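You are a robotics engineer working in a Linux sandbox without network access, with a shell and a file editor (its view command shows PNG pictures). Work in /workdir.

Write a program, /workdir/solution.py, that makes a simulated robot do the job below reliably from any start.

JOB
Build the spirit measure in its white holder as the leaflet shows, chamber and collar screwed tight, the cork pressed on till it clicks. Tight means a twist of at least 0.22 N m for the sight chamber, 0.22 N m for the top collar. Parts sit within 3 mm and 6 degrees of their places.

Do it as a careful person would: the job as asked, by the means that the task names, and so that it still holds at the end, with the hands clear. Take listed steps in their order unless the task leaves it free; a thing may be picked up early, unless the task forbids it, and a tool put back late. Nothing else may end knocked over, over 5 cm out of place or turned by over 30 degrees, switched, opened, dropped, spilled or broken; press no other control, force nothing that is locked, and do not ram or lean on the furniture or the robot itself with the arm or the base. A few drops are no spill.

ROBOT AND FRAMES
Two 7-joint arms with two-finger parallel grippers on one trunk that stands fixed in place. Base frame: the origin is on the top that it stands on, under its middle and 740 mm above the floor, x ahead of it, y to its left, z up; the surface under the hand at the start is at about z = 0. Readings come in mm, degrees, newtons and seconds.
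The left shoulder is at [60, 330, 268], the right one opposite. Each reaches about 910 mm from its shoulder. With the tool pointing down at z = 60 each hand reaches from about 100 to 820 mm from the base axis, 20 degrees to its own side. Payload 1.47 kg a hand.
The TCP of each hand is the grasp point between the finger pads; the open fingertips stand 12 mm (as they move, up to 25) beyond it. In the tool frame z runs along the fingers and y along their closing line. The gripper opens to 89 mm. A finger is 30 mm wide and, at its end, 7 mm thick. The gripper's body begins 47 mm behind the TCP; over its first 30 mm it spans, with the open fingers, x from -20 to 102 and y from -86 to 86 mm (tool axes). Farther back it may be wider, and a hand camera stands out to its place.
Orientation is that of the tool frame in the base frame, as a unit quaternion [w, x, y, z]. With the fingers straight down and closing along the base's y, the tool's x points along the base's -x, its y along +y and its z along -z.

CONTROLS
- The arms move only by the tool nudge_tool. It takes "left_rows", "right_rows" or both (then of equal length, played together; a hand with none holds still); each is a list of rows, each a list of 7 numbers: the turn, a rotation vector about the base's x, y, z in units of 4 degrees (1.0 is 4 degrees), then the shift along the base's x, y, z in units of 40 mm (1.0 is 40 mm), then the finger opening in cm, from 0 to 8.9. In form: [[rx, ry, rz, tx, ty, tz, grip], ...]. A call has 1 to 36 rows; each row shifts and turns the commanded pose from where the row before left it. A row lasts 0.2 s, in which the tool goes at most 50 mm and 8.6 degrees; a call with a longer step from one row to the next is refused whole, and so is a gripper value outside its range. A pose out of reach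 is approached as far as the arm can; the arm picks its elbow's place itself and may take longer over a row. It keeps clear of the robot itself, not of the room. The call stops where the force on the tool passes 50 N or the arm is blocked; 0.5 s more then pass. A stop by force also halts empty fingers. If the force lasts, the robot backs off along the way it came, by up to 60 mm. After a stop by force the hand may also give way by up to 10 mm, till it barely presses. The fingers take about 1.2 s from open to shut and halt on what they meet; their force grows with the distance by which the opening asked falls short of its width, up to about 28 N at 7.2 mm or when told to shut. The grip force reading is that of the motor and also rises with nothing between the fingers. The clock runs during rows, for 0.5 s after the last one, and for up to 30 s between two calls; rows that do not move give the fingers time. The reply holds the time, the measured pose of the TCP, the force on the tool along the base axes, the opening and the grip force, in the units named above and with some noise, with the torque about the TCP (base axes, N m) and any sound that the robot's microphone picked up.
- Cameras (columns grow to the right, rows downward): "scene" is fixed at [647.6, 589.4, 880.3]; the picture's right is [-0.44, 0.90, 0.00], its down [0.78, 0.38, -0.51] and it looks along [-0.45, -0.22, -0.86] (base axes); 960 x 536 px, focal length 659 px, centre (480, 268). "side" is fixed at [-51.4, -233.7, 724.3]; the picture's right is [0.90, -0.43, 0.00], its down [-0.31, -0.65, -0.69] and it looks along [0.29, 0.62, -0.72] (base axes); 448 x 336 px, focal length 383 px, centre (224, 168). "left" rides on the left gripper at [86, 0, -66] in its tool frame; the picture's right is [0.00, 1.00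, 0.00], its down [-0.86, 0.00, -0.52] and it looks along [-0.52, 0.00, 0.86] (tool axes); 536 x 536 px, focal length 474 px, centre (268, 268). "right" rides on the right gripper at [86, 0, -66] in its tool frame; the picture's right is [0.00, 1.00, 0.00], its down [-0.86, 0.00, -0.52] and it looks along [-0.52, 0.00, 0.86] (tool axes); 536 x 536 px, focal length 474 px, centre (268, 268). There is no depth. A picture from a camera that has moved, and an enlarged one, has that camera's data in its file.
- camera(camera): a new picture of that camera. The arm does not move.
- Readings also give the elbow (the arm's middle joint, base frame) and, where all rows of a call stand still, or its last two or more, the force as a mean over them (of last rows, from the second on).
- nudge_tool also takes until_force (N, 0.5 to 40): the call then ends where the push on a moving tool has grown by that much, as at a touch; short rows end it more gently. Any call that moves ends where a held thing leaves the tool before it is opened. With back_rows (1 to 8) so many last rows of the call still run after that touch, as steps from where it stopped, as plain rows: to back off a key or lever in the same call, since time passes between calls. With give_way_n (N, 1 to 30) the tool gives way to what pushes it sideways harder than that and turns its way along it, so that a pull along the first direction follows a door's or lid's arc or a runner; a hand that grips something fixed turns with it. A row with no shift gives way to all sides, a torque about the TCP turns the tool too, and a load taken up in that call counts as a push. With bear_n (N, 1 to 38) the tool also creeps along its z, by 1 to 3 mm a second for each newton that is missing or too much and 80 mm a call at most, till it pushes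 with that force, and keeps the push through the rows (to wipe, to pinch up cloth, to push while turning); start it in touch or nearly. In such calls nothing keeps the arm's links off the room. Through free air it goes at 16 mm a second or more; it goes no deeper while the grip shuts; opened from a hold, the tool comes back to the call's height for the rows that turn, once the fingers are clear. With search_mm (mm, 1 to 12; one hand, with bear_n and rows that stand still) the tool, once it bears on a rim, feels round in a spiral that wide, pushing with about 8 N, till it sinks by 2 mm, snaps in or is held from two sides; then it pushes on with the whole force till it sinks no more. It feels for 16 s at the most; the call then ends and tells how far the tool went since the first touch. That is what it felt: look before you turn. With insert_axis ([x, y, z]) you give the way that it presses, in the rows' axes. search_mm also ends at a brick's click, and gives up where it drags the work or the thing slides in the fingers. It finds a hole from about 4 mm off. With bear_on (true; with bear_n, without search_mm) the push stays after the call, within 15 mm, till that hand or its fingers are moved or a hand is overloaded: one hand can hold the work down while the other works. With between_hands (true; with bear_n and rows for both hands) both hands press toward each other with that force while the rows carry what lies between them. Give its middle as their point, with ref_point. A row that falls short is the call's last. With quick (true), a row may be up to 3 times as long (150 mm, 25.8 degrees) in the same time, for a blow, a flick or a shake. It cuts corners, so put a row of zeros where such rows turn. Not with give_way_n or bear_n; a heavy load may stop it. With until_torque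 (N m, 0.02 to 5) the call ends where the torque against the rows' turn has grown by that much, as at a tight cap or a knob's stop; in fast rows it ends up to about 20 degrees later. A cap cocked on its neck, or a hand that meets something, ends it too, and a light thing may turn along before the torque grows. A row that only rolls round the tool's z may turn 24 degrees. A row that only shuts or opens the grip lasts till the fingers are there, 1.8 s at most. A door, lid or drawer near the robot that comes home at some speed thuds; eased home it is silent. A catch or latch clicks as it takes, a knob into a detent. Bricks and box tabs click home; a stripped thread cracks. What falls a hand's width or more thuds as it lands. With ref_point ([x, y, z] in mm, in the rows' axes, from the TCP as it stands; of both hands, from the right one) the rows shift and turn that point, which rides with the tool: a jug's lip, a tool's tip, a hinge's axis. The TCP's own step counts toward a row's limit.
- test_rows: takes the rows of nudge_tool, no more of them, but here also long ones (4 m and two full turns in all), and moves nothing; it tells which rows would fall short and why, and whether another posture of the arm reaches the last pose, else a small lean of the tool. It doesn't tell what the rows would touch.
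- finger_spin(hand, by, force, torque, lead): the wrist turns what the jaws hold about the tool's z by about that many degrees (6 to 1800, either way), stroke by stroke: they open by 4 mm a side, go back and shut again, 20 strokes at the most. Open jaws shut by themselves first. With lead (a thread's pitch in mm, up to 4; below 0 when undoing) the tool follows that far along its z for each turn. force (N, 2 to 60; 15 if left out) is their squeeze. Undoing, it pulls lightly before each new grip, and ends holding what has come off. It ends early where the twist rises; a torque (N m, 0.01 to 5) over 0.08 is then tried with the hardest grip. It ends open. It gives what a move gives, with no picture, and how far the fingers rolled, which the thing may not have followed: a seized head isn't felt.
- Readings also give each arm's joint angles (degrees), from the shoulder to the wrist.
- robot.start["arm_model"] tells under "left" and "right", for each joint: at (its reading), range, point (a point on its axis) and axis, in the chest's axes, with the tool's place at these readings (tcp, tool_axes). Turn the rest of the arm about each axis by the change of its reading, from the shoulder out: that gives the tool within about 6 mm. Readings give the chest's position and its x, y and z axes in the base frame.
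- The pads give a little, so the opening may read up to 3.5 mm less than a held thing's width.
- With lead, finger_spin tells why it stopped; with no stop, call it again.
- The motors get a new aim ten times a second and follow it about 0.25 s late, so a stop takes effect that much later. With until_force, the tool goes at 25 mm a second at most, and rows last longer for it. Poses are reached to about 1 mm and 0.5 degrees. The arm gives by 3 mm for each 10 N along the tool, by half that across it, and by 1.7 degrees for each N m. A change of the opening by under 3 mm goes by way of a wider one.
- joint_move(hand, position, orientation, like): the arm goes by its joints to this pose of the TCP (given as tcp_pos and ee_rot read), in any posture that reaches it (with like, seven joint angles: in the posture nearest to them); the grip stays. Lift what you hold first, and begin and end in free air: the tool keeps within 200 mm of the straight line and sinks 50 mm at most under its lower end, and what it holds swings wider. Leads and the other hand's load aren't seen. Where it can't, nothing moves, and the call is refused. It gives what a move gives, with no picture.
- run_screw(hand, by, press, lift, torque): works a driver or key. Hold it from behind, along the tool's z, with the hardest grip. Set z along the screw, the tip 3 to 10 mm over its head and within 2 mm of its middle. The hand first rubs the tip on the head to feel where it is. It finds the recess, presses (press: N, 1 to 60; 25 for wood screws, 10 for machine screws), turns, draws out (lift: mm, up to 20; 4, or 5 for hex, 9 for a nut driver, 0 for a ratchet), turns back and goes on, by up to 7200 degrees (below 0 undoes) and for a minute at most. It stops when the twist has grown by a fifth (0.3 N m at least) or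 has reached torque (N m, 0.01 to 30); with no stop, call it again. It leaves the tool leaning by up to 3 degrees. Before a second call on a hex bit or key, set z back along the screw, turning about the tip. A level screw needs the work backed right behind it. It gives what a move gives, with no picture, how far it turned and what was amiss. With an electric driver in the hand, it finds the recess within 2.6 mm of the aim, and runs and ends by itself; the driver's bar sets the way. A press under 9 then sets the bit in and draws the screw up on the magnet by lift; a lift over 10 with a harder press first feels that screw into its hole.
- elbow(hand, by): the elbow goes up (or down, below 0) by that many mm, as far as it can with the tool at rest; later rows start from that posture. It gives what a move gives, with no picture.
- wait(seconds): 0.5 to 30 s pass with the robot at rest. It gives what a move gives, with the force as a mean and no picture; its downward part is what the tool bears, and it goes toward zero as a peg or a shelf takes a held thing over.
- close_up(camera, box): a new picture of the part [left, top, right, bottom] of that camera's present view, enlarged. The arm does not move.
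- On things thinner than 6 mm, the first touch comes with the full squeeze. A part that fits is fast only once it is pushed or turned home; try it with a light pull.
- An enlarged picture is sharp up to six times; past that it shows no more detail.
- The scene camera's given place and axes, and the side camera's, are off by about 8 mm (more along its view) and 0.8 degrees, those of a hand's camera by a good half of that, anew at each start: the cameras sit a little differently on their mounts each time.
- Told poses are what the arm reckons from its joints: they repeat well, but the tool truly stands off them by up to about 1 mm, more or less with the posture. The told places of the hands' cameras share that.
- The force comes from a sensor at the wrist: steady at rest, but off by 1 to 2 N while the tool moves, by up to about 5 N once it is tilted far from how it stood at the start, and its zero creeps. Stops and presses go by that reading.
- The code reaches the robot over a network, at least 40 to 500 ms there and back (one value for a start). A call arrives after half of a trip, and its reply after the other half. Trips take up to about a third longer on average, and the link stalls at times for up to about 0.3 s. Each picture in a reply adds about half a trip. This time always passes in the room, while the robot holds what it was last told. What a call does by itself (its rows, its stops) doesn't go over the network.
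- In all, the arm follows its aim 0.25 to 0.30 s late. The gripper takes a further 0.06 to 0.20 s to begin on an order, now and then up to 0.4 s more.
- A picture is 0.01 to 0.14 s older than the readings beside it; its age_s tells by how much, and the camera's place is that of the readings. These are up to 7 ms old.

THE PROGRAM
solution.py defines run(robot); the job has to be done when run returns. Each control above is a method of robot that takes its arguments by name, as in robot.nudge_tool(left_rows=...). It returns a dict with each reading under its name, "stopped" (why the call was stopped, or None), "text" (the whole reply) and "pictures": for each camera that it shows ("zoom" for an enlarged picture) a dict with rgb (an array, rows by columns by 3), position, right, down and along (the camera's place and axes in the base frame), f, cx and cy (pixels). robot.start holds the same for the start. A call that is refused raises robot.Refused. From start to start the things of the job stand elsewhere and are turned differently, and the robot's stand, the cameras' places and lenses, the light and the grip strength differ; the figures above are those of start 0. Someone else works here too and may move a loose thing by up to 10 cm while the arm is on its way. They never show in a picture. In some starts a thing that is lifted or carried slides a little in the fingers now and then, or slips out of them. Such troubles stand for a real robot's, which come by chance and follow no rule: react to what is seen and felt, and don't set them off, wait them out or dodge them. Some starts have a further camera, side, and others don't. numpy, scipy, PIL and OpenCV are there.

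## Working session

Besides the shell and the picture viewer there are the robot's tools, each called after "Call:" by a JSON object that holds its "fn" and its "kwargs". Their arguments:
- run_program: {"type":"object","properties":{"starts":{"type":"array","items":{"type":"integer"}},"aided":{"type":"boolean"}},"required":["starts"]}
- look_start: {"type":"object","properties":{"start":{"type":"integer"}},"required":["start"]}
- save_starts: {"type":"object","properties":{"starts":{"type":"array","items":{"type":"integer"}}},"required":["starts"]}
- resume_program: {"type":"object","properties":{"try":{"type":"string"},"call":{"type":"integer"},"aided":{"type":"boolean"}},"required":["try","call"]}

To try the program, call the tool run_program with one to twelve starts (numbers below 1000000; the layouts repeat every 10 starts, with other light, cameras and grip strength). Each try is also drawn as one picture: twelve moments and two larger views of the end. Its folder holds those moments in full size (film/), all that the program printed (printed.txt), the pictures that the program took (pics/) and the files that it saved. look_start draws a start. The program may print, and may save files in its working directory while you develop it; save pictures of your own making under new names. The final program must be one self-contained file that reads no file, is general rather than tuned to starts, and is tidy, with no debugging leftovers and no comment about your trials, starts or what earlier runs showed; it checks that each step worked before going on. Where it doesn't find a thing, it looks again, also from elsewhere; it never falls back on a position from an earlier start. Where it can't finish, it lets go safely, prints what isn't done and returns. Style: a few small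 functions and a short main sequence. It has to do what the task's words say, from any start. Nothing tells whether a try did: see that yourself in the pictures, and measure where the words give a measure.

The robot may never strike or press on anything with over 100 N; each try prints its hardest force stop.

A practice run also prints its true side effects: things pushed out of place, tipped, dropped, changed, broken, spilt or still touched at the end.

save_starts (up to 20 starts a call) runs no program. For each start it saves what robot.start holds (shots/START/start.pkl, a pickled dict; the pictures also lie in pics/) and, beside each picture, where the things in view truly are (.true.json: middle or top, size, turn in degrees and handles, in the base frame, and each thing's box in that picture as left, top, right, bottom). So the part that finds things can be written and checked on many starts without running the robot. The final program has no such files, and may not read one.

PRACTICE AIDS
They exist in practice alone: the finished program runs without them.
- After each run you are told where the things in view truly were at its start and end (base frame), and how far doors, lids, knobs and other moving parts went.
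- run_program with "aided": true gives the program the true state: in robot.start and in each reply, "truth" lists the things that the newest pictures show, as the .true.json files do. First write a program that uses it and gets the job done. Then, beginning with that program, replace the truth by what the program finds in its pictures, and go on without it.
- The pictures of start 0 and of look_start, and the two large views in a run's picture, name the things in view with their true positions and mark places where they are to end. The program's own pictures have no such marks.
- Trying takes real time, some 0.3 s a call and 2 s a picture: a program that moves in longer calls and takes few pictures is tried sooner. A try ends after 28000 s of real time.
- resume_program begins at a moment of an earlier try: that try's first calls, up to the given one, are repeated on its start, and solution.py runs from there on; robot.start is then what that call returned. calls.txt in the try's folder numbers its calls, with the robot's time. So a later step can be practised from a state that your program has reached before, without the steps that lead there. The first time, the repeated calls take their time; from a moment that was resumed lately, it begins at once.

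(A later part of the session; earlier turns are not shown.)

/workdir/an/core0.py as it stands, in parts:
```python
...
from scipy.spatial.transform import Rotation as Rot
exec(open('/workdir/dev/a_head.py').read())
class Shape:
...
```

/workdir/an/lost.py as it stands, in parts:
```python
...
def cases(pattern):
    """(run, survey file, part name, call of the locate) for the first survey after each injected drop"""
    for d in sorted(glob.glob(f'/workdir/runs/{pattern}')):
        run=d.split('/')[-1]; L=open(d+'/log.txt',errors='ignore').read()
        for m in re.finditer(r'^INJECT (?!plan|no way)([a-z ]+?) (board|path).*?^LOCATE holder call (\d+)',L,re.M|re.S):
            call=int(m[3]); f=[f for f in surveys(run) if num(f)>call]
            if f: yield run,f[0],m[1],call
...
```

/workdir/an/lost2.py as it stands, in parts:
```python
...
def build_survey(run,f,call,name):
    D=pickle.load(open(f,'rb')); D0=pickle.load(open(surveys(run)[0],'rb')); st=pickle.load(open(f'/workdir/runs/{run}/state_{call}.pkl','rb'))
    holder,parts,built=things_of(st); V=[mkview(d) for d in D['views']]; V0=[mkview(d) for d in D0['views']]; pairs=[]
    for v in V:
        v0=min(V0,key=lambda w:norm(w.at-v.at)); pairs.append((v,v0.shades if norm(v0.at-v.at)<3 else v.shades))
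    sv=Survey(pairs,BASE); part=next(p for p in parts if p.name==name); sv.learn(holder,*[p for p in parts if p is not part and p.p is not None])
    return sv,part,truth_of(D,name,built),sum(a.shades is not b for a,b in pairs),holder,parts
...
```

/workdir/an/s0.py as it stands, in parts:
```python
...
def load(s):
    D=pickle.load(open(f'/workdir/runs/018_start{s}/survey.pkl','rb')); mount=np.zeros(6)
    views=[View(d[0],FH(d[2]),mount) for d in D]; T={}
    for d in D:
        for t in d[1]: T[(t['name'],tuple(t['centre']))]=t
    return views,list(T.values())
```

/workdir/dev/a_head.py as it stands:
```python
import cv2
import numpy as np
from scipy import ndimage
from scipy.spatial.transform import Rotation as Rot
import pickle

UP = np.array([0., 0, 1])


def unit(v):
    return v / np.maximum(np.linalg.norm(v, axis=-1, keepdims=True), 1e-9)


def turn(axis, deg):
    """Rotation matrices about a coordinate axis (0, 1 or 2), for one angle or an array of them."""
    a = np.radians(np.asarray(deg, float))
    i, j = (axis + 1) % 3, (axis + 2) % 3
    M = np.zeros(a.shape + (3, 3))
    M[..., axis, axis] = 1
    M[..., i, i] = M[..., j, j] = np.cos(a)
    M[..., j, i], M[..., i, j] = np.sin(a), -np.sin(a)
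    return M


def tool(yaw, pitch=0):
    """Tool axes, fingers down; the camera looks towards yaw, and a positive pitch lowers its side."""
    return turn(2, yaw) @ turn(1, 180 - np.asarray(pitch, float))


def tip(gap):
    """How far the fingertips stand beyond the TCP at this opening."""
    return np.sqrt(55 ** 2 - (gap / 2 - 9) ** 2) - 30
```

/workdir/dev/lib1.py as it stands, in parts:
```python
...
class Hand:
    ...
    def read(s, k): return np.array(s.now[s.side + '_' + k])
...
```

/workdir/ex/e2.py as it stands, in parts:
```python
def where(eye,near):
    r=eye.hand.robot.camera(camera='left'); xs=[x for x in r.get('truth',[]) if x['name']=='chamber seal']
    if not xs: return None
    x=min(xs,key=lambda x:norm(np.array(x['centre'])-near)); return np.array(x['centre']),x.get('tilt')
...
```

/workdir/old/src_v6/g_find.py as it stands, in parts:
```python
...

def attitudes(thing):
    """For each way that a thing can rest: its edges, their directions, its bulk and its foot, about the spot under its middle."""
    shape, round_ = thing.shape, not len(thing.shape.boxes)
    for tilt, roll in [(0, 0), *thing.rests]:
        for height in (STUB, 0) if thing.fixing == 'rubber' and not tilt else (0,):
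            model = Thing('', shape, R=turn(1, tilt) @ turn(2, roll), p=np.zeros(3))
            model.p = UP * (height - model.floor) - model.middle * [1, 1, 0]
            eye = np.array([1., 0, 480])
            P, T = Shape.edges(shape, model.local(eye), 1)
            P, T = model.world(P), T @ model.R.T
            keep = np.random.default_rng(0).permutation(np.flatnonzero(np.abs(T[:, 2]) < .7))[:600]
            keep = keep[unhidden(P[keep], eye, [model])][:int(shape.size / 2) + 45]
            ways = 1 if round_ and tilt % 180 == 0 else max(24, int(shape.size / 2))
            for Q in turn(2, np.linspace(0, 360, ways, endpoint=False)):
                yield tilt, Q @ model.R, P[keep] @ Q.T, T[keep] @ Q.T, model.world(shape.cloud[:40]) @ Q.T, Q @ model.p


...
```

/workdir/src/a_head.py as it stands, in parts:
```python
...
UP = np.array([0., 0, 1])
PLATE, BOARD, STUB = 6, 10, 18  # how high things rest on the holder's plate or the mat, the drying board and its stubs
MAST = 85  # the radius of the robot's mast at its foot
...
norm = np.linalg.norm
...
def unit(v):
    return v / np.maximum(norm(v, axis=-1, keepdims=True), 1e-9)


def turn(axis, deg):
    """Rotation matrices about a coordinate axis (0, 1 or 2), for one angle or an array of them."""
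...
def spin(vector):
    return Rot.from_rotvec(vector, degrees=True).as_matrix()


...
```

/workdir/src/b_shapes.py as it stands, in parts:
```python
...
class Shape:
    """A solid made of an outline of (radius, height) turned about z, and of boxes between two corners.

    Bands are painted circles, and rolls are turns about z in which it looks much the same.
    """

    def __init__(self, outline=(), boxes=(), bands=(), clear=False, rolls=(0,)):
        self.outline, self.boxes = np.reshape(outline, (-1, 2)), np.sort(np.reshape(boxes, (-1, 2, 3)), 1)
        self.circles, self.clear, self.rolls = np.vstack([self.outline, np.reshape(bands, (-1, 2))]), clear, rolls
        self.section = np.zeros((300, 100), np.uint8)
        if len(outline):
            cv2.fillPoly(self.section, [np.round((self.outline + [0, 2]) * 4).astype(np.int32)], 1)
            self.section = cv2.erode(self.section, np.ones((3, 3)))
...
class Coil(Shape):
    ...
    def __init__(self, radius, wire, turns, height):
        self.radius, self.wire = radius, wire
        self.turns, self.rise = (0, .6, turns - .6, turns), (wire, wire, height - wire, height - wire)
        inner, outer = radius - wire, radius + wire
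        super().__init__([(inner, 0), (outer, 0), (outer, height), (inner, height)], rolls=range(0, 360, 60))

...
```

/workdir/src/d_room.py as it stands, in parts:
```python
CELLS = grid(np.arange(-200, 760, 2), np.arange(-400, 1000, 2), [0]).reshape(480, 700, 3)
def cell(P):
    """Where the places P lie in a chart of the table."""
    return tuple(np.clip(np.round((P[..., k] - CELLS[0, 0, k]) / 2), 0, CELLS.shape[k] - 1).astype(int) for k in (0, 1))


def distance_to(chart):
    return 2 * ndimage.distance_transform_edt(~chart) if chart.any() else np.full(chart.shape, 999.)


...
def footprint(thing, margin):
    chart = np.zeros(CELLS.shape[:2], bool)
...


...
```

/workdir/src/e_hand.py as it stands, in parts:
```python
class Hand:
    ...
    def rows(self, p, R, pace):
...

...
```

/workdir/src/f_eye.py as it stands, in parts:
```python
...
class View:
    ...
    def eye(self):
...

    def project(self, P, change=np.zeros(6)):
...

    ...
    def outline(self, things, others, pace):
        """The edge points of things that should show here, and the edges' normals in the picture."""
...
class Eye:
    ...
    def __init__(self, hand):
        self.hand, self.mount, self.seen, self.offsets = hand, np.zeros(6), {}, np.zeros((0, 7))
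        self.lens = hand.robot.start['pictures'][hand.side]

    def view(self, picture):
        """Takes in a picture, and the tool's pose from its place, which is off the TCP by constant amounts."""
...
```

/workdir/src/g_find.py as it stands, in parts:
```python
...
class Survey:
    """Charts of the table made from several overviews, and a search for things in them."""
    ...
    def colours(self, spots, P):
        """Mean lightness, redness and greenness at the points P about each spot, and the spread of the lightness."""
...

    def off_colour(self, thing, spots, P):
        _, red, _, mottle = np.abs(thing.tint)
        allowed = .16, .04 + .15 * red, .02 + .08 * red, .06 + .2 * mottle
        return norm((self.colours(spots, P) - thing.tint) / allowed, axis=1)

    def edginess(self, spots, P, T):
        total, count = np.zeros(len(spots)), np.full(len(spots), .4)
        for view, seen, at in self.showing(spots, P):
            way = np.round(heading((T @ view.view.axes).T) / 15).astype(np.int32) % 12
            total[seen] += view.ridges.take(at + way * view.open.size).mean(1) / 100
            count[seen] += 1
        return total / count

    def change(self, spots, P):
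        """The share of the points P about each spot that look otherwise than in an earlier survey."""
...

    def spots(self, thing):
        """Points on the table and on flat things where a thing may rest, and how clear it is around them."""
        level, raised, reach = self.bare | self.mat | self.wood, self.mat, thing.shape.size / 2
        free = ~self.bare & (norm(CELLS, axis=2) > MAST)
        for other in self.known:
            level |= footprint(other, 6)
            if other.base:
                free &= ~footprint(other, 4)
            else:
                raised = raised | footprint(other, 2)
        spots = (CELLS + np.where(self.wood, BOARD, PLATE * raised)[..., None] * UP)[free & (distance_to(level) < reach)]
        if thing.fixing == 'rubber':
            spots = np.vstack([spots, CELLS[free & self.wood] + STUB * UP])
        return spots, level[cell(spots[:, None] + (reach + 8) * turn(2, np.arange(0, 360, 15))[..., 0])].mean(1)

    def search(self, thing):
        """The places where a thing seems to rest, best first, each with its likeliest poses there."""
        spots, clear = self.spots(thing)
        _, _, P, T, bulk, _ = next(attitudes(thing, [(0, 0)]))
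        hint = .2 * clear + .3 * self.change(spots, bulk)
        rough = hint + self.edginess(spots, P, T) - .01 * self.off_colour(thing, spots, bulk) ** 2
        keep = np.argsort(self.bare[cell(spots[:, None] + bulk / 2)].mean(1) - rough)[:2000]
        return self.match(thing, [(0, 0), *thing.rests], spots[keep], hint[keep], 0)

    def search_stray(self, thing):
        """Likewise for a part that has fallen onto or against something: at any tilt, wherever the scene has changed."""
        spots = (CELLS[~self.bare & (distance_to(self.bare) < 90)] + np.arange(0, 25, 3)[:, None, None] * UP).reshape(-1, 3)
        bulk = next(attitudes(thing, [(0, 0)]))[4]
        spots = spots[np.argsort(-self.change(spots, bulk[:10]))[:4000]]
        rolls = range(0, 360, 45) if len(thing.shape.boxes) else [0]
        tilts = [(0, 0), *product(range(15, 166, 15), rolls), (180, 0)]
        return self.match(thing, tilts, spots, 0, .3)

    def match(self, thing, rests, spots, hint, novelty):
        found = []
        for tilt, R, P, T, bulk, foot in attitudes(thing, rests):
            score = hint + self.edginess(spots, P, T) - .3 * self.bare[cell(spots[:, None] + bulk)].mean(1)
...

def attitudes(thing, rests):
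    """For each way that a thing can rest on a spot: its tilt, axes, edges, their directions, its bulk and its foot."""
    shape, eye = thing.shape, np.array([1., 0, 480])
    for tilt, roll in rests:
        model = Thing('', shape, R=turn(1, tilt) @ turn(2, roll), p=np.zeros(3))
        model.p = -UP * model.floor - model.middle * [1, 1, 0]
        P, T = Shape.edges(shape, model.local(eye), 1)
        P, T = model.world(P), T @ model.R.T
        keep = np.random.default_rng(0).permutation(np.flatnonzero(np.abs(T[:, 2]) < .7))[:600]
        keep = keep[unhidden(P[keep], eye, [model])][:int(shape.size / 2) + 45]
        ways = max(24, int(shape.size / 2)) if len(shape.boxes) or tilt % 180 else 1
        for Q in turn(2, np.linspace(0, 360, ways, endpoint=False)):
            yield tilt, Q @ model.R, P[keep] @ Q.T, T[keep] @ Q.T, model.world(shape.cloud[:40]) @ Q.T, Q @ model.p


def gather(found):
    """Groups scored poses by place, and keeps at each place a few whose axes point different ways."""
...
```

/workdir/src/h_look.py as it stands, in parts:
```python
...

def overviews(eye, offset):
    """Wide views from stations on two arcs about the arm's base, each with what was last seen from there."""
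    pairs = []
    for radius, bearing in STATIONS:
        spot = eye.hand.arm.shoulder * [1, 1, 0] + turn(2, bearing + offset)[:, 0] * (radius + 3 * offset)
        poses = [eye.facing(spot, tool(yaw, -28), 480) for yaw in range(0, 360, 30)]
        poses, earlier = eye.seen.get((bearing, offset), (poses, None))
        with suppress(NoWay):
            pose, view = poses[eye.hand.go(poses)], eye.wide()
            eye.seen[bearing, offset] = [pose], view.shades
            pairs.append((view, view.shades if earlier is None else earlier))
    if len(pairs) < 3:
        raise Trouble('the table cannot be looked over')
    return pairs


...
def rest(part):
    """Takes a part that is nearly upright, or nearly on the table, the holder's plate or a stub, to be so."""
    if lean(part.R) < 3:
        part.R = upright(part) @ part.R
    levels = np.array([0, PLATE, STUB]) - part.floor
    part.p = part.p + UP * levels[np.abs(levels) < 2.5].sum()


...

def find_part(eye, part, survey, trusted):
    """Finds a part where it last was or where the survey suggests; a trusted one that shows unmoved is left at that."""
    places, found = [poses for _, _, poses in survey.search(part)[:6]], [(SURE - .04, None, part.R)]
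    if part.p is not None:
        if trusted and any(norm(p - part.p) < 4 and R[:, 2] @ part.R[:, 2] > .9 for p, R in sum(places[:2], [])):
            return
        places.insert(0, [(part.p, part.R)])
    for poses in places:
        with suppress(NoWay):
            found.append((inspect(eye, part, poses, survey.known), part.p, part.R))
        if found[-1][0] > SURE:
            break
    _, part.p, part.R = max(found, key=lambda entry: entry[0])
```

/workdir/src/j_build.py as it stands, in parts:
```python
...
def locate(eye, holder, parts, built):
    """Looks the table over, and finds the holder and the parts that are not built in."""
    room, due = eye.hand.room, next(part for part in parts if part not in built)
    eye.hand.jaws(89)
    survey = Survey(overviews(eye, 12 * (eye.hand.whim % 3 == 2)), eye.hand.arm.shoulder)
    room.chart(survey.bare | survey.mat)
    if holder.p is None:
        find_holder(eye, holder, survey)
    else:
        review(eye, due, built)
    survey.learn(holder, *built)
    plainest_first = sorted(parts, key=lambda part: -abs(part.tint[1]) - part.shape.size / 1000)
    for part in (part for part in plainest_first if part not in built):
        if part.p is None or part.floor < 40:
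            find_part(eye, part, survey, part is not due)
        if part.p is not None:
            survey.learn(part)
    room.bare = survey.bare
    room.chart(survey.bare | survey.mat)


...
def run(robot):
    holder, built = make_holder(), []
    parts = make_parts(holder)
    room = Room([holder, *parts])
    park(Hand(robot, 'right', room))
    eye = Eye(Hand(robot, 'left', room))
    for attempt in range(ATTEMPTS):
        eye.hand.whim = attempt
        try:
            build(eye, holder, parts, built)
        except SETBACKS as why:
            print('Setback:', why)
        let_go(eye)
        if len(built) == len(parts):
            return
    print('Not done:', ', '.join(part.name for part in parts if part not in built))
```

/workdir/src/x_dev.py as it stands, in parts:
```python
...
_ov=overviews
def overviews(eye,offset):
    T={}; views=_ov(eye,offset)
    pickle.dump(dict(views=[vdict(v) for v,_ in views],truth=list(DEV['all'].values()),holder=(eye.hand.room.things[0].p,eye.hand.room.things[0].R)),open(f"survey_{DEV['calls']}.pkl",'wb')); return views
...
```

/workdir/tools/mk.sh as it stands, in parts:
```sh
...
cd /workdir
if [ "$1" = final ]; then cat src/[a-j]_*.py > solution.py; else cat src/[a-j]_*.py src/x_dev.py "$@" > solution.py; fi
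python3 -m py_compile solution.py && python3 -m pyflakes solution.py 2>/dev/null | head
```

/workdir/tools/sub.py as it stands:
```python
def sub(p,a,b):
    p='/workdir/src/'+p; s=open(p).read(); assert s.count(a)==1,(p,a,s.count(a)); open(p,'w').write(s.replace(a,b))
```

View /tmp/a.png

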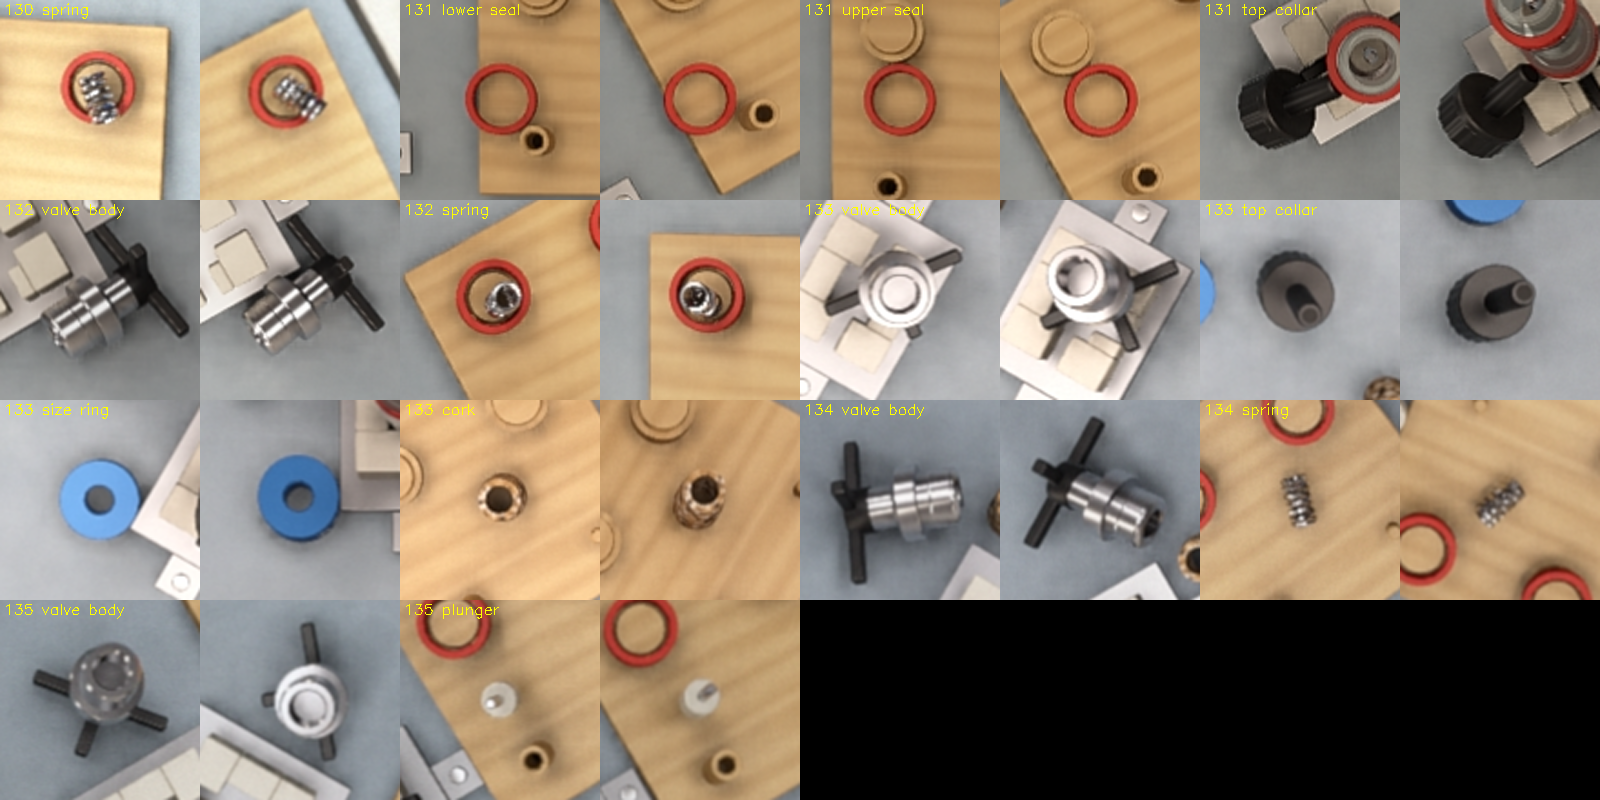

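```bash
cd /workdir && export OMP_NUM_THREADS=1 && cat > /tmp/e.py <<'EOF'
exec(open('/workdir/tools/sub.py').read())
s=open('/workdir/src/g_find.py').read()
a=s.index('    def off_colour(self'); b=s.index('    def edginess(self')
s=s[:a]+s[b:]
a=s.index('    def spots(self, thing):'); b=s.index('def attitudes(')
s=s[:a]+'''    def spots(self, thing):
        """Points where a thing may rest, on the table or on something low, and whether it is level around them."""
        level, raised = self.bare | self.mat | self.wood, np.where(self.wood, BOARD, PLATE * self.mat)
        free, studded = ~self.bare & (norm(CELLS, axis=2) > MAST), self.wood.copy()
        for other in self.known:
            level |= footprint(other, 6)
            if not other.base:
                raised[footprint(other, 2)], studded[footprint(other, 2)] = PLATE, True
            elif other.fixing != 'rubber' or thing.fixing == 'rubber':
                free &= ~footprint(other, 4)
        free &= distance_to(level) < thing.shape.size / 2
        return np.vstack([(CELLS + raised[..., None] * UP)[free], CELLS[free & studded] + STUB * UP]), level

    def search(self, thing):
        """The places where a thing seems to rest, best first, each with its likeliest poses there."""
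        def likeness(P, T, bulk):
            off_colour = norm((self.colours(spots, bulk) - tints) / allowed, axis=1)
            return hint + self.edginess(spots, P, T) - .01 * off_colour ** 2
        (spots, level), (_, red, _, mottle), found = self.spots(thing), np.abs(thing.tint), []
        around = (thing.shape.size / 2 + 8) * turn(2, np.arange(0, 360, 15))[..., 0]
        tints = thing.tint + thing.shape.sheer * self.colours(spots, around) * [0, 1, 1, 0]
        allowed = .16, .04 + .15 * red, .02 + .08 * red, .06 + .2 * mottle
        _, _, P, T, bulk, _ = next(attitudes(thing))
        hint = .2 * level[cell(spots[:, None] + around)].mean(1) + .3 * self.change(spots, bulk)
        keep = np.argsort(self.bare[cell(spots[:, None] + bulk / 2)].mean(1) - likeness(P, T, bulk))[:2000]
        spots, hint, tints = spots[keep], hint[keep], tints[keep]
        for tilt, R, P, T, bulk, foot in attitudes(thing):
            score = likeness(P, T, bulk) - .3 * self.bare[cell(spots[:, None] + bulk)].mean(1) - .03 * (tilt > 0)
            for _ in range(4):
                spot = spots[score.argmax()]
                found.append((score.max(), spot, spot + foot, R))
                score[norm(spots - spot, axis=1) < 20] = -9
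        return gather(found)


'''+s[b:]
s=s.replace('def attitudes(thing, rests):','def attitudes(thing):').replace('for tilt, roll in rests:','for tilt, roll in [(0, 0), *thing.rests]:')
open('/workdir/src/g_find.py','w').write(s)
EOF
python3 /tmp/e.py; grep -n "clear" src/*.py | grep -v clearance
cat > an/tint.py <<'EOF'
exec(open('/workdir/an/lost2.py').read())
for run,f,name,call in cases('045*'):
    if name not in('spring','plunger','cork'): continue
    sv,part,t,k,_,_=build_survey(run,f,call,name); c=np.array(t['centre'],float)[None]
    rng=np.random.default_rng(0); ball=rng.normal(size=(40,3)); ball=unit(ball)*7*rng.random((40,1))**.33
    around=(part.shape.size/2+8)*turn(2,np.arange(0,360,15))[...,0]
    print(run,name,sv.colours(c,ball),sv.colours(c*[1,1,0]+10*UP,around),part.tint)
EOF
python3 an/tint.py
```

```text
src/b_shapes.py:10:    def __init__(self, outline=(), boxes=(), bands=(), clear=False, rolls=(0,)):
src/b_shapes.py:12:        self.circles, self.clear, self.rolls = np.vstack([self.outline, np.reshape(bands, (-1, 2))]), clear, rolls
src/b_shapes.py:162:                   (15.1, 46)], bands=[(19.2, 2), (19.2, 3.6), (19.2, 45), (19.2, 46.6)], clear=True)
src/d_room.py:25:    """What the arms must keep clear of: the known things, the robot's mast, and whatever is not seen to be flat.
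src/e_hand.py:77:        raise NoWay('no clear way for the arm')
src/e_hand.py:119:            if near and 'no clear posture' in self.verdict(p, R):
src/f_eye.py:19:        if not solid.shape.clear:
src/f_eye.py:66:        """Offsets and strengths of the clearest picture edges met along the normals N within reach pixels of U."""
src/j_build.py:208:    """Puts down whatever the hand still holds, on a free spot or else right there, and lifts the hand clear."""
045_start130 spring [[-0.52  0.17 -0.03  0.21]] [[-0.29  0.63 -0.03  0.22]] (-0.41, 0.07, -0.01, 0.27)
045_start132 spring [[-0.63  0.2  -0.03  0.38]] [[-0.23  0.61 -0.04  0.17]] (-0.41, 0.07, -0.01, 0.27)
045_start133 cork [[-0.84  0.52  0.02  0.39]] [[-0.06  0.53  0.05  0.04]] (-0.47, 0.44, 0.02, 0.31)
045_start134 spring [[-0.42  0.28 -0.01  0.14]] [[-0.03  0.51  0.05  0.06]] (-0.41, 0.07, -0.01, 0.27)
045_start135 plunger [[0.08 0.21 0.   0.13]] [[-0.1   0.58  0.01  0.2 ]] (-0.02, 0.16, 0, 0.15)
```

```bash
cd /workdir && export OMP_NUM_THREADS=1 && cat > /tmp/e.py <<'EOF'
exec(open('/workdir/tools/sub.py').read())
sub('b_shapes.py','''    Bands are painted circles, and rolls are turns about z in which it looks much the same.
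''','''    Bands are painted circles, sheer is how much of the ground's colour shows in it from afar, and rolls are turns
    about z in which it looks much the same.
''')
sub('b_shapes.py','bands=(), clear=False, rolls','bands=(), sheer=.08, rolls')
sub('b_shapes.py','self.circles, self.clear, self.rolls = np.vstack([self.outline, np.reshape(bands, (-1, 2))]), clear, rolls','self.circles, self.sheer, self.rolls = np.vstack([self.outline, np.reshape(bands, (-1, 2))]), sheer, rolls')
sub('b_shapes.py','(19.2, 46.6)], clear=True)','(19.2, 46.6)], sheer=.5)')
sub('b_shapes.py','(inner, height)], rolls=range(0, 360, 60))','(inner, height)], (), (), .3, range(0, 360, 60))')
sub('f_eye.py','if not solid.shape.clear:','if solid.shape.sheer < .5:')
sub('a_head.py','PLATE, BOARD, STUB = 6, 10, 18  # how high things rest on the holder\'s plate or the mat, the drying board and its stubs','PLATE, BOARD, STUB = 6, 10, 19  # heights of the holder\'s plate or the mat, the drying board, and its stubs or blocks')
sub('h_look.py','''    """Takes a part that is nearly upright, or nearly on the table, the holder's plate or a stub, to be so."""''','''    """Takes a part that is nearly upright, or nearly at one of the levels that things rest on, to be so."""''')
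sub('h_look.py','''    levels = np.array([0, PLATE, STUB]) - part.floor
    part.p = part.p + UP * levels[np.abs(levels) < 2.5].sum()''','''    off = min(np.array([0, PLATE, BOARD, STUB]) - part.floor, key=abs)
    part.p = part.p + UP * off * (abs(off) < 2.5)''')
EOF
python3 /tmp/e.py; grep -n STUB src/*.py; grep -ah "FIT inspect.*seal" runs/044*/log.txt | grep -o "p=\[[^]]*\]" | head -14 | tr '\n' ' '; python3 - <<'EOF'
import pickle
D=pickle.load(open('/workdir/runs/045_start130/survey_177.pkl','rb'))
for t in D['truth']: print(t['name'],t.get('centre'),t.get('foot_top_z'),t.get('size'))
EOF
```

```text
src/a_head.py:13:PLATE, BOARD, STUB = 6, 10, 19  # heights of the holder's plate or the mat, the drying board, and its stubs or blocks
src/g_find.py:109:        return np.vstack([(CELLS + raised[..., None] * UP)[free], CELLS[free & studded] + STUB * UP]), level
src/h_look.py:63:    off = min(np.array([0, PLATE, BOARD, STUB]) - part.floor, key=abs)
src/i_grip.py:56:    holds, height = [hold for hold in part.holds if hold.low > -2 or part.floor > STUB - 2], part.shape.height
p=[317.4 417.5  16.8] p=[306.2 496.2  17.2] p=[182.8 658.   16.5] p=[182.5 737.7  17. ] p=[176.1 505.   17.1] p=[144.6 578.4  17.1] p=[255.6 617.6  16.5] p=[250.8 537.8  16.6] p=[235.4 573.8  16.5] p=[223.7 652.5  16.9] p=[280.6 507.   16.5] p=[262.3 584.6  16.8] valve body [312.0, 349.0, 36.0] [6.0, 66.0] [78.0, 51.0, 60.0]
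valve spring [324.0, 582.0, 30.0] [19.0, 42.0] [16.0, 15.0, 26.0]
plunger [147.0, 558.0, 25.0] [0.0, 50.0] [18.0, 18.0, 50.0]
chamber seal [318.0, 580.0, 21.0] [18.0, 24.0] [39.0, 39.0, 6.0]
chamber seal [314.0, 500.0, 21.0] [18.0, 24.0] [39.0, 39.0, 6.0]
size ring [389.0, 370.0, 6.0] [0.0, 11.0] [44.0, 44.0, 11.0]
sight chamber [174.0, 222.0, 34.0] [0.0, 68.0] [38.0, 38.0, 68.0]
top collar [97.0, 79.0, 27.0] [0.0, 54.0] [40.0, 40.0, 54.0]
bottle cork [216.0, 356.0, 13.0] [0.0, 26.0] [26.0, 26.0, 26.0]
grip block [335.0, -430.0, 61.0] [5.0, 117.0] [28.0, 40.0, 112.0]
mixing ball [335.0, -508.0, 26.0] [7.0, 45.0] [38.0, 38.0, 38.0]
shaker tray [285.0, -430.0, 7.0] [0.0, 14.0] [260.0, 220.0, 14.0]
neck seal [335.0, -352.0, 9.0] [5.0, 13.0] [44.0, 44.0, 8.0]
drying board [356.0, 537.0, 16.0] [0.0, 32.0] [150.0, 150.0, 32.0]
divider [380.0, 695.0, 34.0] [6.0, 61.0] [165.0, 5.0, 55.0]
divider rest [380.0, 695.0, 10.0] [0.0, 20.0] [100.0, 44.0, 20.0]
straw cup [513.0, 700.0, 35.0] [0.0, 70.0] [50.0, 50.0, 70.0]
measure leaflet [611.0, 313.0, 133.0] [0.0, 265.0] [420.0, 193.0, 265.0]
shaker mat [255.0, -15.0, 3.0] [0.0, 6.0] [170.0, 150.0, 6.0]
small shaker [250.0, -203.0, 68.0] [0.0, 135.0] [96.0, 61.0, 135.0]
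shaker leaflet [559.0, -230.0, 133.0] [0.0, 265.0] [420.0, 193.0, 265.0]
```

```bash
cd /workdir && export OMP_NUM_THREADS=1 && python3 - <<'EOF'
exec(open('/workdir/tools/sub.py').read())
sub('a_head.py','6, 10, 19  #','6, 10, 18  #')
EOF
sed -i 's/b=show(part,sv.search_stray(part),t) if k else .-./b=""/; s/\\n    STRAY {b} ({time.time()-t1:.0f}s)//; s/f.\\n    REST/f'"'"' REST/' an/lost2.py; tail -4 an/lost2.py
(python3 an/lost2.py '045*' 0 > /tmp/l0 2>&1 &  python3 an/lost2.py '045*' 1 > /tmp/l1 2>&1; wait); cat /tmp/l0 /tmp/l1
```

```text
    if n%2!=int(sys.argv[2]): continue
    sv,part,t,k,_,_=build_survey(run,f,call,name); t0=time.time(); a=show(part,sv.search(part),t); t1=time.time()
    b=""
    print(run[-3:],name,'tilt',t['tilt'],'refs',k,f' REST {a} ({t1-t0:.0f}s)',flush=True)
130 spring tilt 82 refs 10  REST 0.45:12/0,8/90,13/90,14/90 | 0.43:x | 0.42:x (2s)
131 upper seal tilt 0 refs 10  REST 0.86:1/0,7/20,7/20,7/20 | 0.37:x | 0.37:x (2s)
132 valve body tilt 76 refs 10  REST 0.49:1/76,12/103,16/103,10/0 | 0.43:21/103,23/103,12/103,25/0 | 0.43:25/103,16/0,19/103,25/103 (8s)
133 valve body tilt 0 refs 9  REST 0.39:16/0,35/103,29/103,26/76 | 0.38:x | 0.36:x (8s)
133 size ring tilt 0 refs 10  REST 0.85:1/0,7/20,7/20,7/20 | 0.30:22/0,21/20,25/20,21/20 | 0.21:x (2s)
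134 valve body tilt 76 refs 10  REST 0.51:12/103,7/0,13/103,12/103 | 0.51:19/0,26/103,23/103,17/103 | 0.46:20/103,23/0,14/103,17/76 (8s)
135 valve body tilt 0 refs 10  REST 0.66:2/0,19/103,15/103,19/103 | 0.47:16/0,21/103,30/103,23/103 | 0.45:17/0,16/103,19/103,18/76 (8s)
131 lower seal tilt 0 refs 10  REST 0.90:1/0,6/20,6/20,6/20 | 0.32:x | 0.16:x (2s)
131 top collar tilt 55 refs 10  REST 0.54:16/0,13/90,20/112,18/112 | 0.46:x | 0.41:41/112,24/0,39/90,36/112 (3s)
132 spring tilt 0 refs 10  REST 0.50:4/0,17/90,9/90,9/90 | 0.33:x | 0.26:x (2s)
133 top collar tilt 0 refs 0  REST 0.49:1/0,16/112,16/112,18/112 | 0.17:x | 0.17:x (3s)
133 cork tilt 0 refs 10  REST 0.71:1/0,1/180,2/95,4/95 | 0.37:20/0,20/95,19/95,22/95 | 0.36:x (2s)
134 spring tilt 90 refs 0  REST 0.23:x | 0.23:2/90,2/90 | 0.20:x (2s)
135 plunger tilt 0 refs 0  REST 0.51:0/0 | 0.28:x | 0.27:x (2s)
```

```bash
cd /workdir && export OMP_NUM_THREADS=1 && cat > an/lost3.py <<'EOF'
exec(open('/workdir/an/lost2.py').read())
want=sys.argv[2:]; rows=[]
for run,f,name,call in cases(sys.argv[1]):
    if f'{run[-3:]}{name.split()[-1]}' not in want: continue
    sv,part,t,k,_,_=build_survey(run,f,call,name); pl=sv.search(part); c=np.array(t['centre'],float)
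    ov=min(sv.views,key=lambda o:norm(o.view.project(c)-[268,220])); v=ov.view; u=v.project(c); row=[]
    for part.p,part.R in (pl[0][2]+pl[1][2])[:6]:
        im=cv2.resize(cv2.getRectSubPix(v.rgb,(120,120),tuple(map(float,u))),(240,240),interpolation=cv2.INTER_CUBIC)[...,::-1].copy()
        for q in v.project(v.outline([part],(),1.5)[0]): cv2.circle(im,tuple(np.round(((q-u)*2+119.5)*16).astype(int)),10,(0,255,0),-1,cv2.LINE_AA,4)
        row.append(im)
    row+=[row[0]*0]*(6-len(row))
    row.append(cv2.resize(np.uint8(cv2.getRectSubPix(np.uint8(ov.changed)*255,(120,120),tuple(map(float,u)))),(240,240))[...,None].repeat(3,2))
    rows.append(np.hstack(row)); print(run,name,[(round(p[1],2),p[0]) for p in pl[:3]],c)
cv2.imwrite('/tmp/a.png',np.vstack(rows))
EOF
python3 an/lost3.py '045*' 133body 134body 130spring 131collar; grep -a "SEARCH valve body\|FIT inspect.*valve body" runs/045_start134/log.txt | head -5 | cut -c1-220
```

```text
045_start130 spring [(np.float64(0.45), array([314., 580.,  10.])), (np.float64(0.43), array([164., 216.,   0.])), (np.float64(0.42), array([186., 222.,   0.]))] [324. 582.  30.]
045_start131 top collar [(np.float64(0.54), array([312., 394.,  18.])), (np.float64(0.46), array([316., 384.,   0.])), (np.float64(0.41), array([294., 386.,   0.]))] [313. 407.  36.]
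045_start133 valve body [(np.float64(0.39), array([320., 210.,   6.])), (np.float64(0.38), array([294., 200.,   6.])), (np.float64(0.36), array([328., 240.,   6.]))] [323. 211.  50.]
045_start134 valve body [(np.float64(0.51), array([220., 340.,   0.])), (np.float64(0.51), array([240., 354.,   0.])), (np.float64(0.46), array([210., 358.,   0.]))] [222. 345.  25.]
  SEARCH valve body [(0.37, 100, 222, 0), (0.26, 370, 190, 0), (0.23, 310, 360, 103), (0.21, 98, 192, 0)]
  FIT inspect[0.67,0.49,0.58,0.5,0.18,0.16,0.18,0.15,0.17,0.18,0.17,0.17,0.2,0.19,0.22,0.19,0.67,0.49,0.58,0.5] valve body v15 m=0.67 p=[ 99.7 222.   -0.3] d=[-0.3 -0.  -0.3] lean=0.3 yaw=172 ERR=[-0.5 -0.2 -0.3] tilt=0
  SEARCH valve body [(0.55, 220, 340, 103), (0.5, 240, 352, 0), (0.47, 206, 324, 0), (0.46, 224, 366, 0)]
  FIT inspect[0.23,0.21,0.19,0.21,0.67,0.58,0.41,0.56,0.18,0.2,0.18,0.19,0.18,0.19,0.18,0.2,0.67,0.58,0.66,0.57] valve body v31 m=0.67 p=[200.  327.7   9.9] d=[  3.9   1.5 -18.2] lean=76.2 yaw=176 ERR=[-0.5  0.2 -1.8] ti
```

View /tmp/a.png

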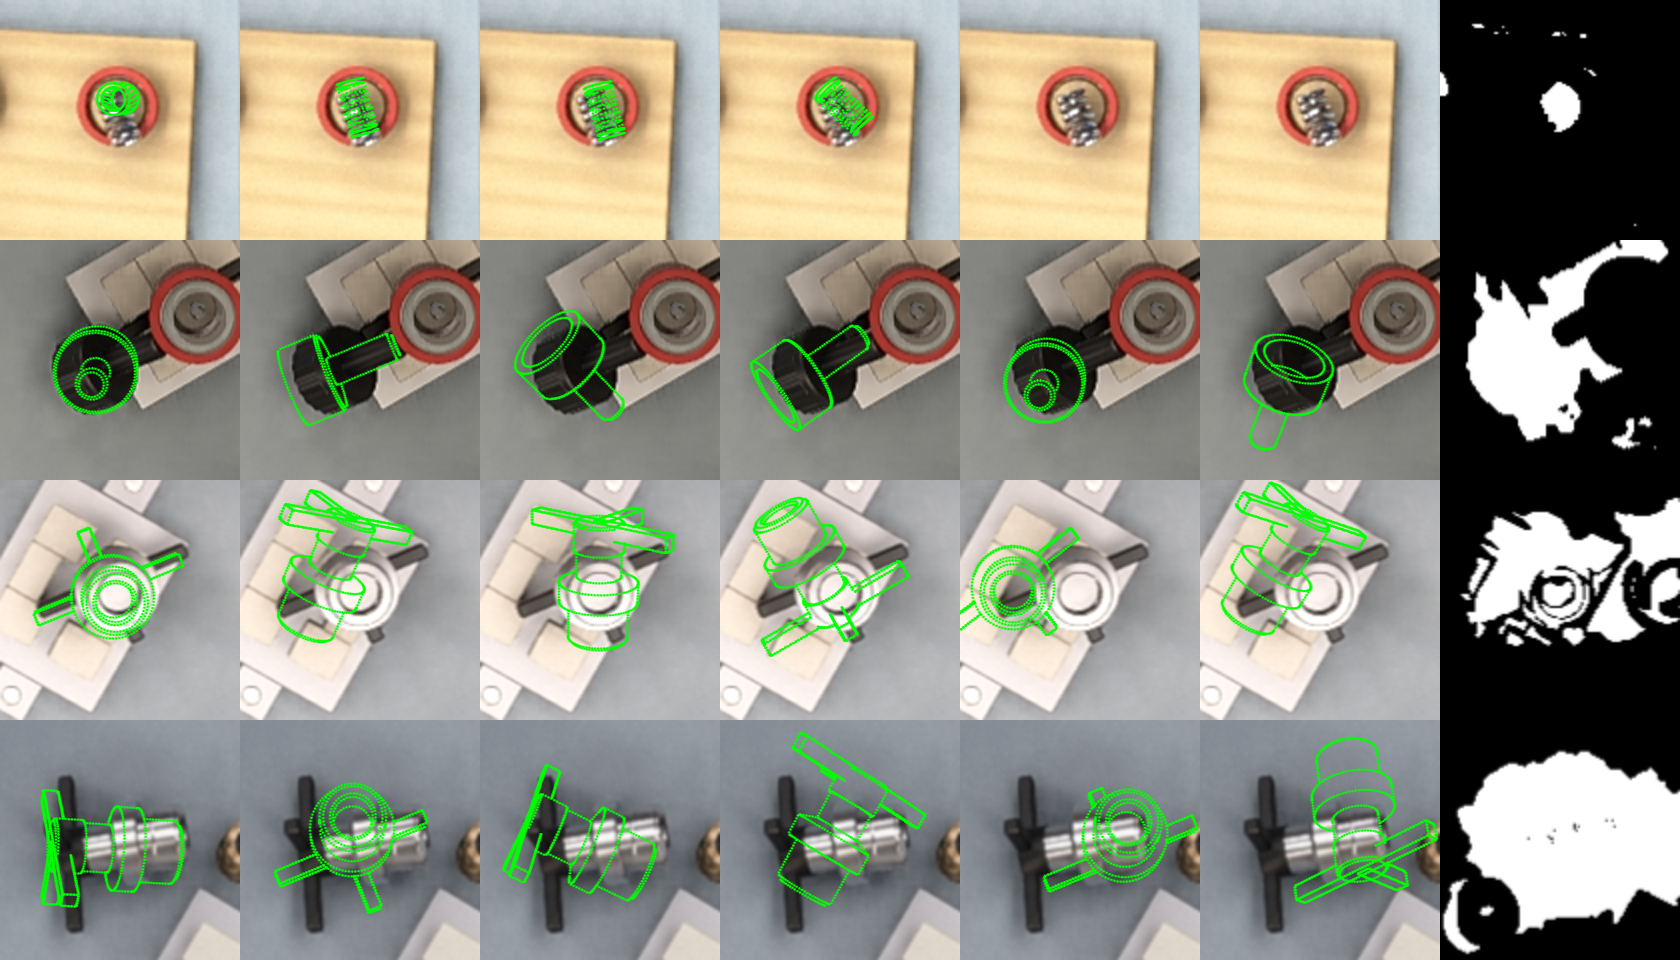

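```bash
cd /workdir && export OMP_NUM_THREADS=1 && cat > /tmp/e.py <<'EOF'
exec(open('/workdir/tools/sub.py').read())
sub('h_look.py','''def overviews(eye, offset):
    """Wide views from stations on two arcs about the arm's base, each with what was last seen from there."""
    pairs = []
''','''def overviews(eye):
    """Wide views from stations on two arcs about the arm's base, each with what was first seen from there.

    After a search that was in vain, the stations are shifted.
    """
    pairs, offset = [], 12 * (eye.misses % 2)
''')
sub('h_look.py','''            eye.seen[bearing, offset] = [pose], view.shades
            pairs.append((view, view.shades if earlier is None else earlier))
''','''            pairs.append((view, eye.seen.setdefault((bearing, offset), ([pose], view.shades))[1]))
''')
sub('h_look.py','''        poses, earlier = eye.seen.get((bearing, offset), (poses, None))
''','''        poses = eye.seen.get((bearing, offset), [poses])[0]
''')
sub('h_look.py','''def find_part(eye, part, survey, trusted):''','''def propped(part, poses):
    """Poses like the given ones, but tipped or raised, as of a part that has fallen onto or against something."""
    for (p, R), angle, lift in product(poses, (0, -25, 25), (0, 12)):
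        tipped = spin(angle * unit(np.cross(UP, R[:, 2]))) @ R
        if R[2, 2] ** 2 < .99 or not angle:
            yield p + (R - tipped) @ part.shape.middle + lift * UP, tipped


def find_part(eye, part, survey, trusted):''')
sub('h_look.py','''    if part.p is not None:
        if trusted and''','''    places[3:3] = [list(propped(part, poses)) for poses in places[:2]]
    if part.p is not None:
        if trusted and''')
sub('f_eye.py','''        self.lens = hand.robot.start['pictures'][hand.side]''','''        self.lens, self.misses = hand.robot.start['pictures'][hand.side], 0''')
sub('j_build.py','''    survey = Survey(overviews(eye, 12 * (eye.hand.whim % 3 == 2)), eye.hand.arm.shoulder)
''','''    survey = Survey(overviews(eye), eye.hand.arm.shoulder)
    eye.misses += 1
''')
sub('j_build.py','''    room.bare = survey.bare
''','''    room.bare, eye.misses = survey.bare, eye.misses * (due.p is None)
''')
sub('j_build.py','''        if len(built) == len(parts):
            return
    print(''','''        if len(built) == len(parts):
            return
        if eye.misses > 5:
            break
    print(''')
sub('x_dev.py','''def overviews(eye,offset):
    T={}; views=_ov(eye,offset)''','''def overviews(eye):
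    T={}; views=_ov(eye)''')
EOF
python3 /tmp/e.py; cat tools/mkres.sh src/y_resume.py; cat an/s5.py | head -40; ls runs | cut -c1-3 | uniq -c | tail -14; ls runs/04[0-4]*/survey_* runs/03*/survey_* | wc -l
```

```text
#!/bin/bash
# mkres.sh run call nparts : resume build that adds the next nparts parts (with locate after a setback)
cat > /workdir/ex/res.py <<F
def experiment(robot):
    robot,eye,holder,parts,built=restore(robot,'/workdir/runs/$1/state_$2.pkl'); goal=len(built)+$3
    for k in range(${4:-3}):
        try:
            if k or ${5:-0}: eye.hand.whim=k; locate(eye,holder,parts,built)
            for part in (part for part in parts if part not in built):
                if part.p is None: raise Trouble(f'the {part.name} was not found')
                add(eye,part,built); built.append(part)
                if len(built)>=goal: return
        except Trouble as why:
            print('Setback:',why); let_go(eye)
F
/workdir/tools/mk.sh src/y_resume.py ex/res.py

def restore(robot,path):
    st=pickle.load(open(path,'rb')); robot=Spy(robot); robot.start={**robot.start,**st['start']}
    holder=make_holder(); parts=make_parts(holder); room=Room([holder,*parts])
    for t,(p,R) in zip(room.things,st['things']): t.p,t.R=p,R
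    for t,l in zip(room.things,st.get('loose',[])): t.loose=l
    room.inland=np.float64(st['inland']); room.bare=st['bare']
    hand=Hand(robot,'left',room); hand.grip=st['grip']; hand.aim=st['aim']; eye=Eye(hand); eye.mount[:]=st['mount']
    return robot,eye,holder,parts,parts[:st['built']] if isinstance(st['built'],int) else [p for p in parts if p.name in st['built']]
def truth(eye,name):
    r=eye.hand.robot.camera(camera='left'); log('  TRUTH',[(np.round(x['centre'],1).tolist(),x.get('tilt')) for x in r.get('truth',[]) if x['name']==name])
def run(robot):
    try: experiment(robot)
    except Exception: log(traceback.format_exc())
    log(f"END t={DEV['t']:.0f} real={time.time()-_T0:.0f} calls={DEV['calls']}")
exec(open('/workdir/an/s0.py').read())
out=[]
for s in map(int,sys.argv[2:]):
    t0=time.time(); views,T=load(s); S=Survey(views,np.array([60,330,268.])); holder=make_holder(); parts=make_parts(holder); t1=time.time()
    pl=S.search(holder,[]); t2=time.time(); line='%d holder %.2f/%.2f'%(s,pl[0][1],pl[1][1])
    res=[]
    for holder.p,holder.R in [(pl[0][2][0][0],pl[0][2][0][1]@turn(2,r)) for r in (0,180)]:
        views[0].mount[:]=0
        m=fit([holder],views,[3,3,0,0,0,3],loose=[3,3,5,.4,.4,.4]); m=fit([holder],views,[1,1,0,0,0,1],loose=[1,1,2,.2,.2,.2]); res.append((m,holder.p,holder.R,views[0].mount.copy()))
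    m,holder.p,holder.R,views[0].mount[:]=max(res,key=lambda r:r[0]); line+=' fit %.2f/%.2f yaw %d |'%(res[0][0],res[1][0],heading(holder.R[:,0]))
    out.append(('holder',S.colours(holder.p[None],holder.shape.cloud[:40]@holder.R.T)[0]))
    S.chart(); done=[holder]; t3=time.time()
    for k in (3,5,7,6,8,0,2,4,1):
        part=parts[k]; pl=S.search(part,done)
        tr=[t for t in T if t['name']==NAMES[part.name]]
        d=[min(norm(np.subtract(t['centre'][:2],p[0][:2])) for t in tr) for p in pl]
        j=next((j for j in range(len(d)) if d[j]<14),None); wrong=next((p for p,x in zip(pl,d) if x>30),(0,-9))
        if j is None: line+=' %s MISSED'%part.name; continue
        part.p,part.R=pl[j][2][0]; done.append(part)
        out.append((NAMES[part.name],S.colours(part.p[None],part.shape.cloud[:40]@part.R.T)[0]))
        line+=' %s %.2f/%.2f%s%s'%(part.name.split()[-1][:4],pl[j][1],wrong[1],' RANK%d'%j if j else '',' lean%d'%lean(part.R) if lean(part.R)>1 else '')
    print(line,'t %.0f %.0f %.0f'%(t1-t0,t2-t1,time.time()-t3),flush=True)
pickle.dump(out,open(sys.argv[1],'wb'))
      6 032
      1 033
      1 034
      6 035
      6 036
      1 037
      6 038
      1 039
      1 040
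      1 041
      1 042
      1 043
      6 044
      6 045
130
```

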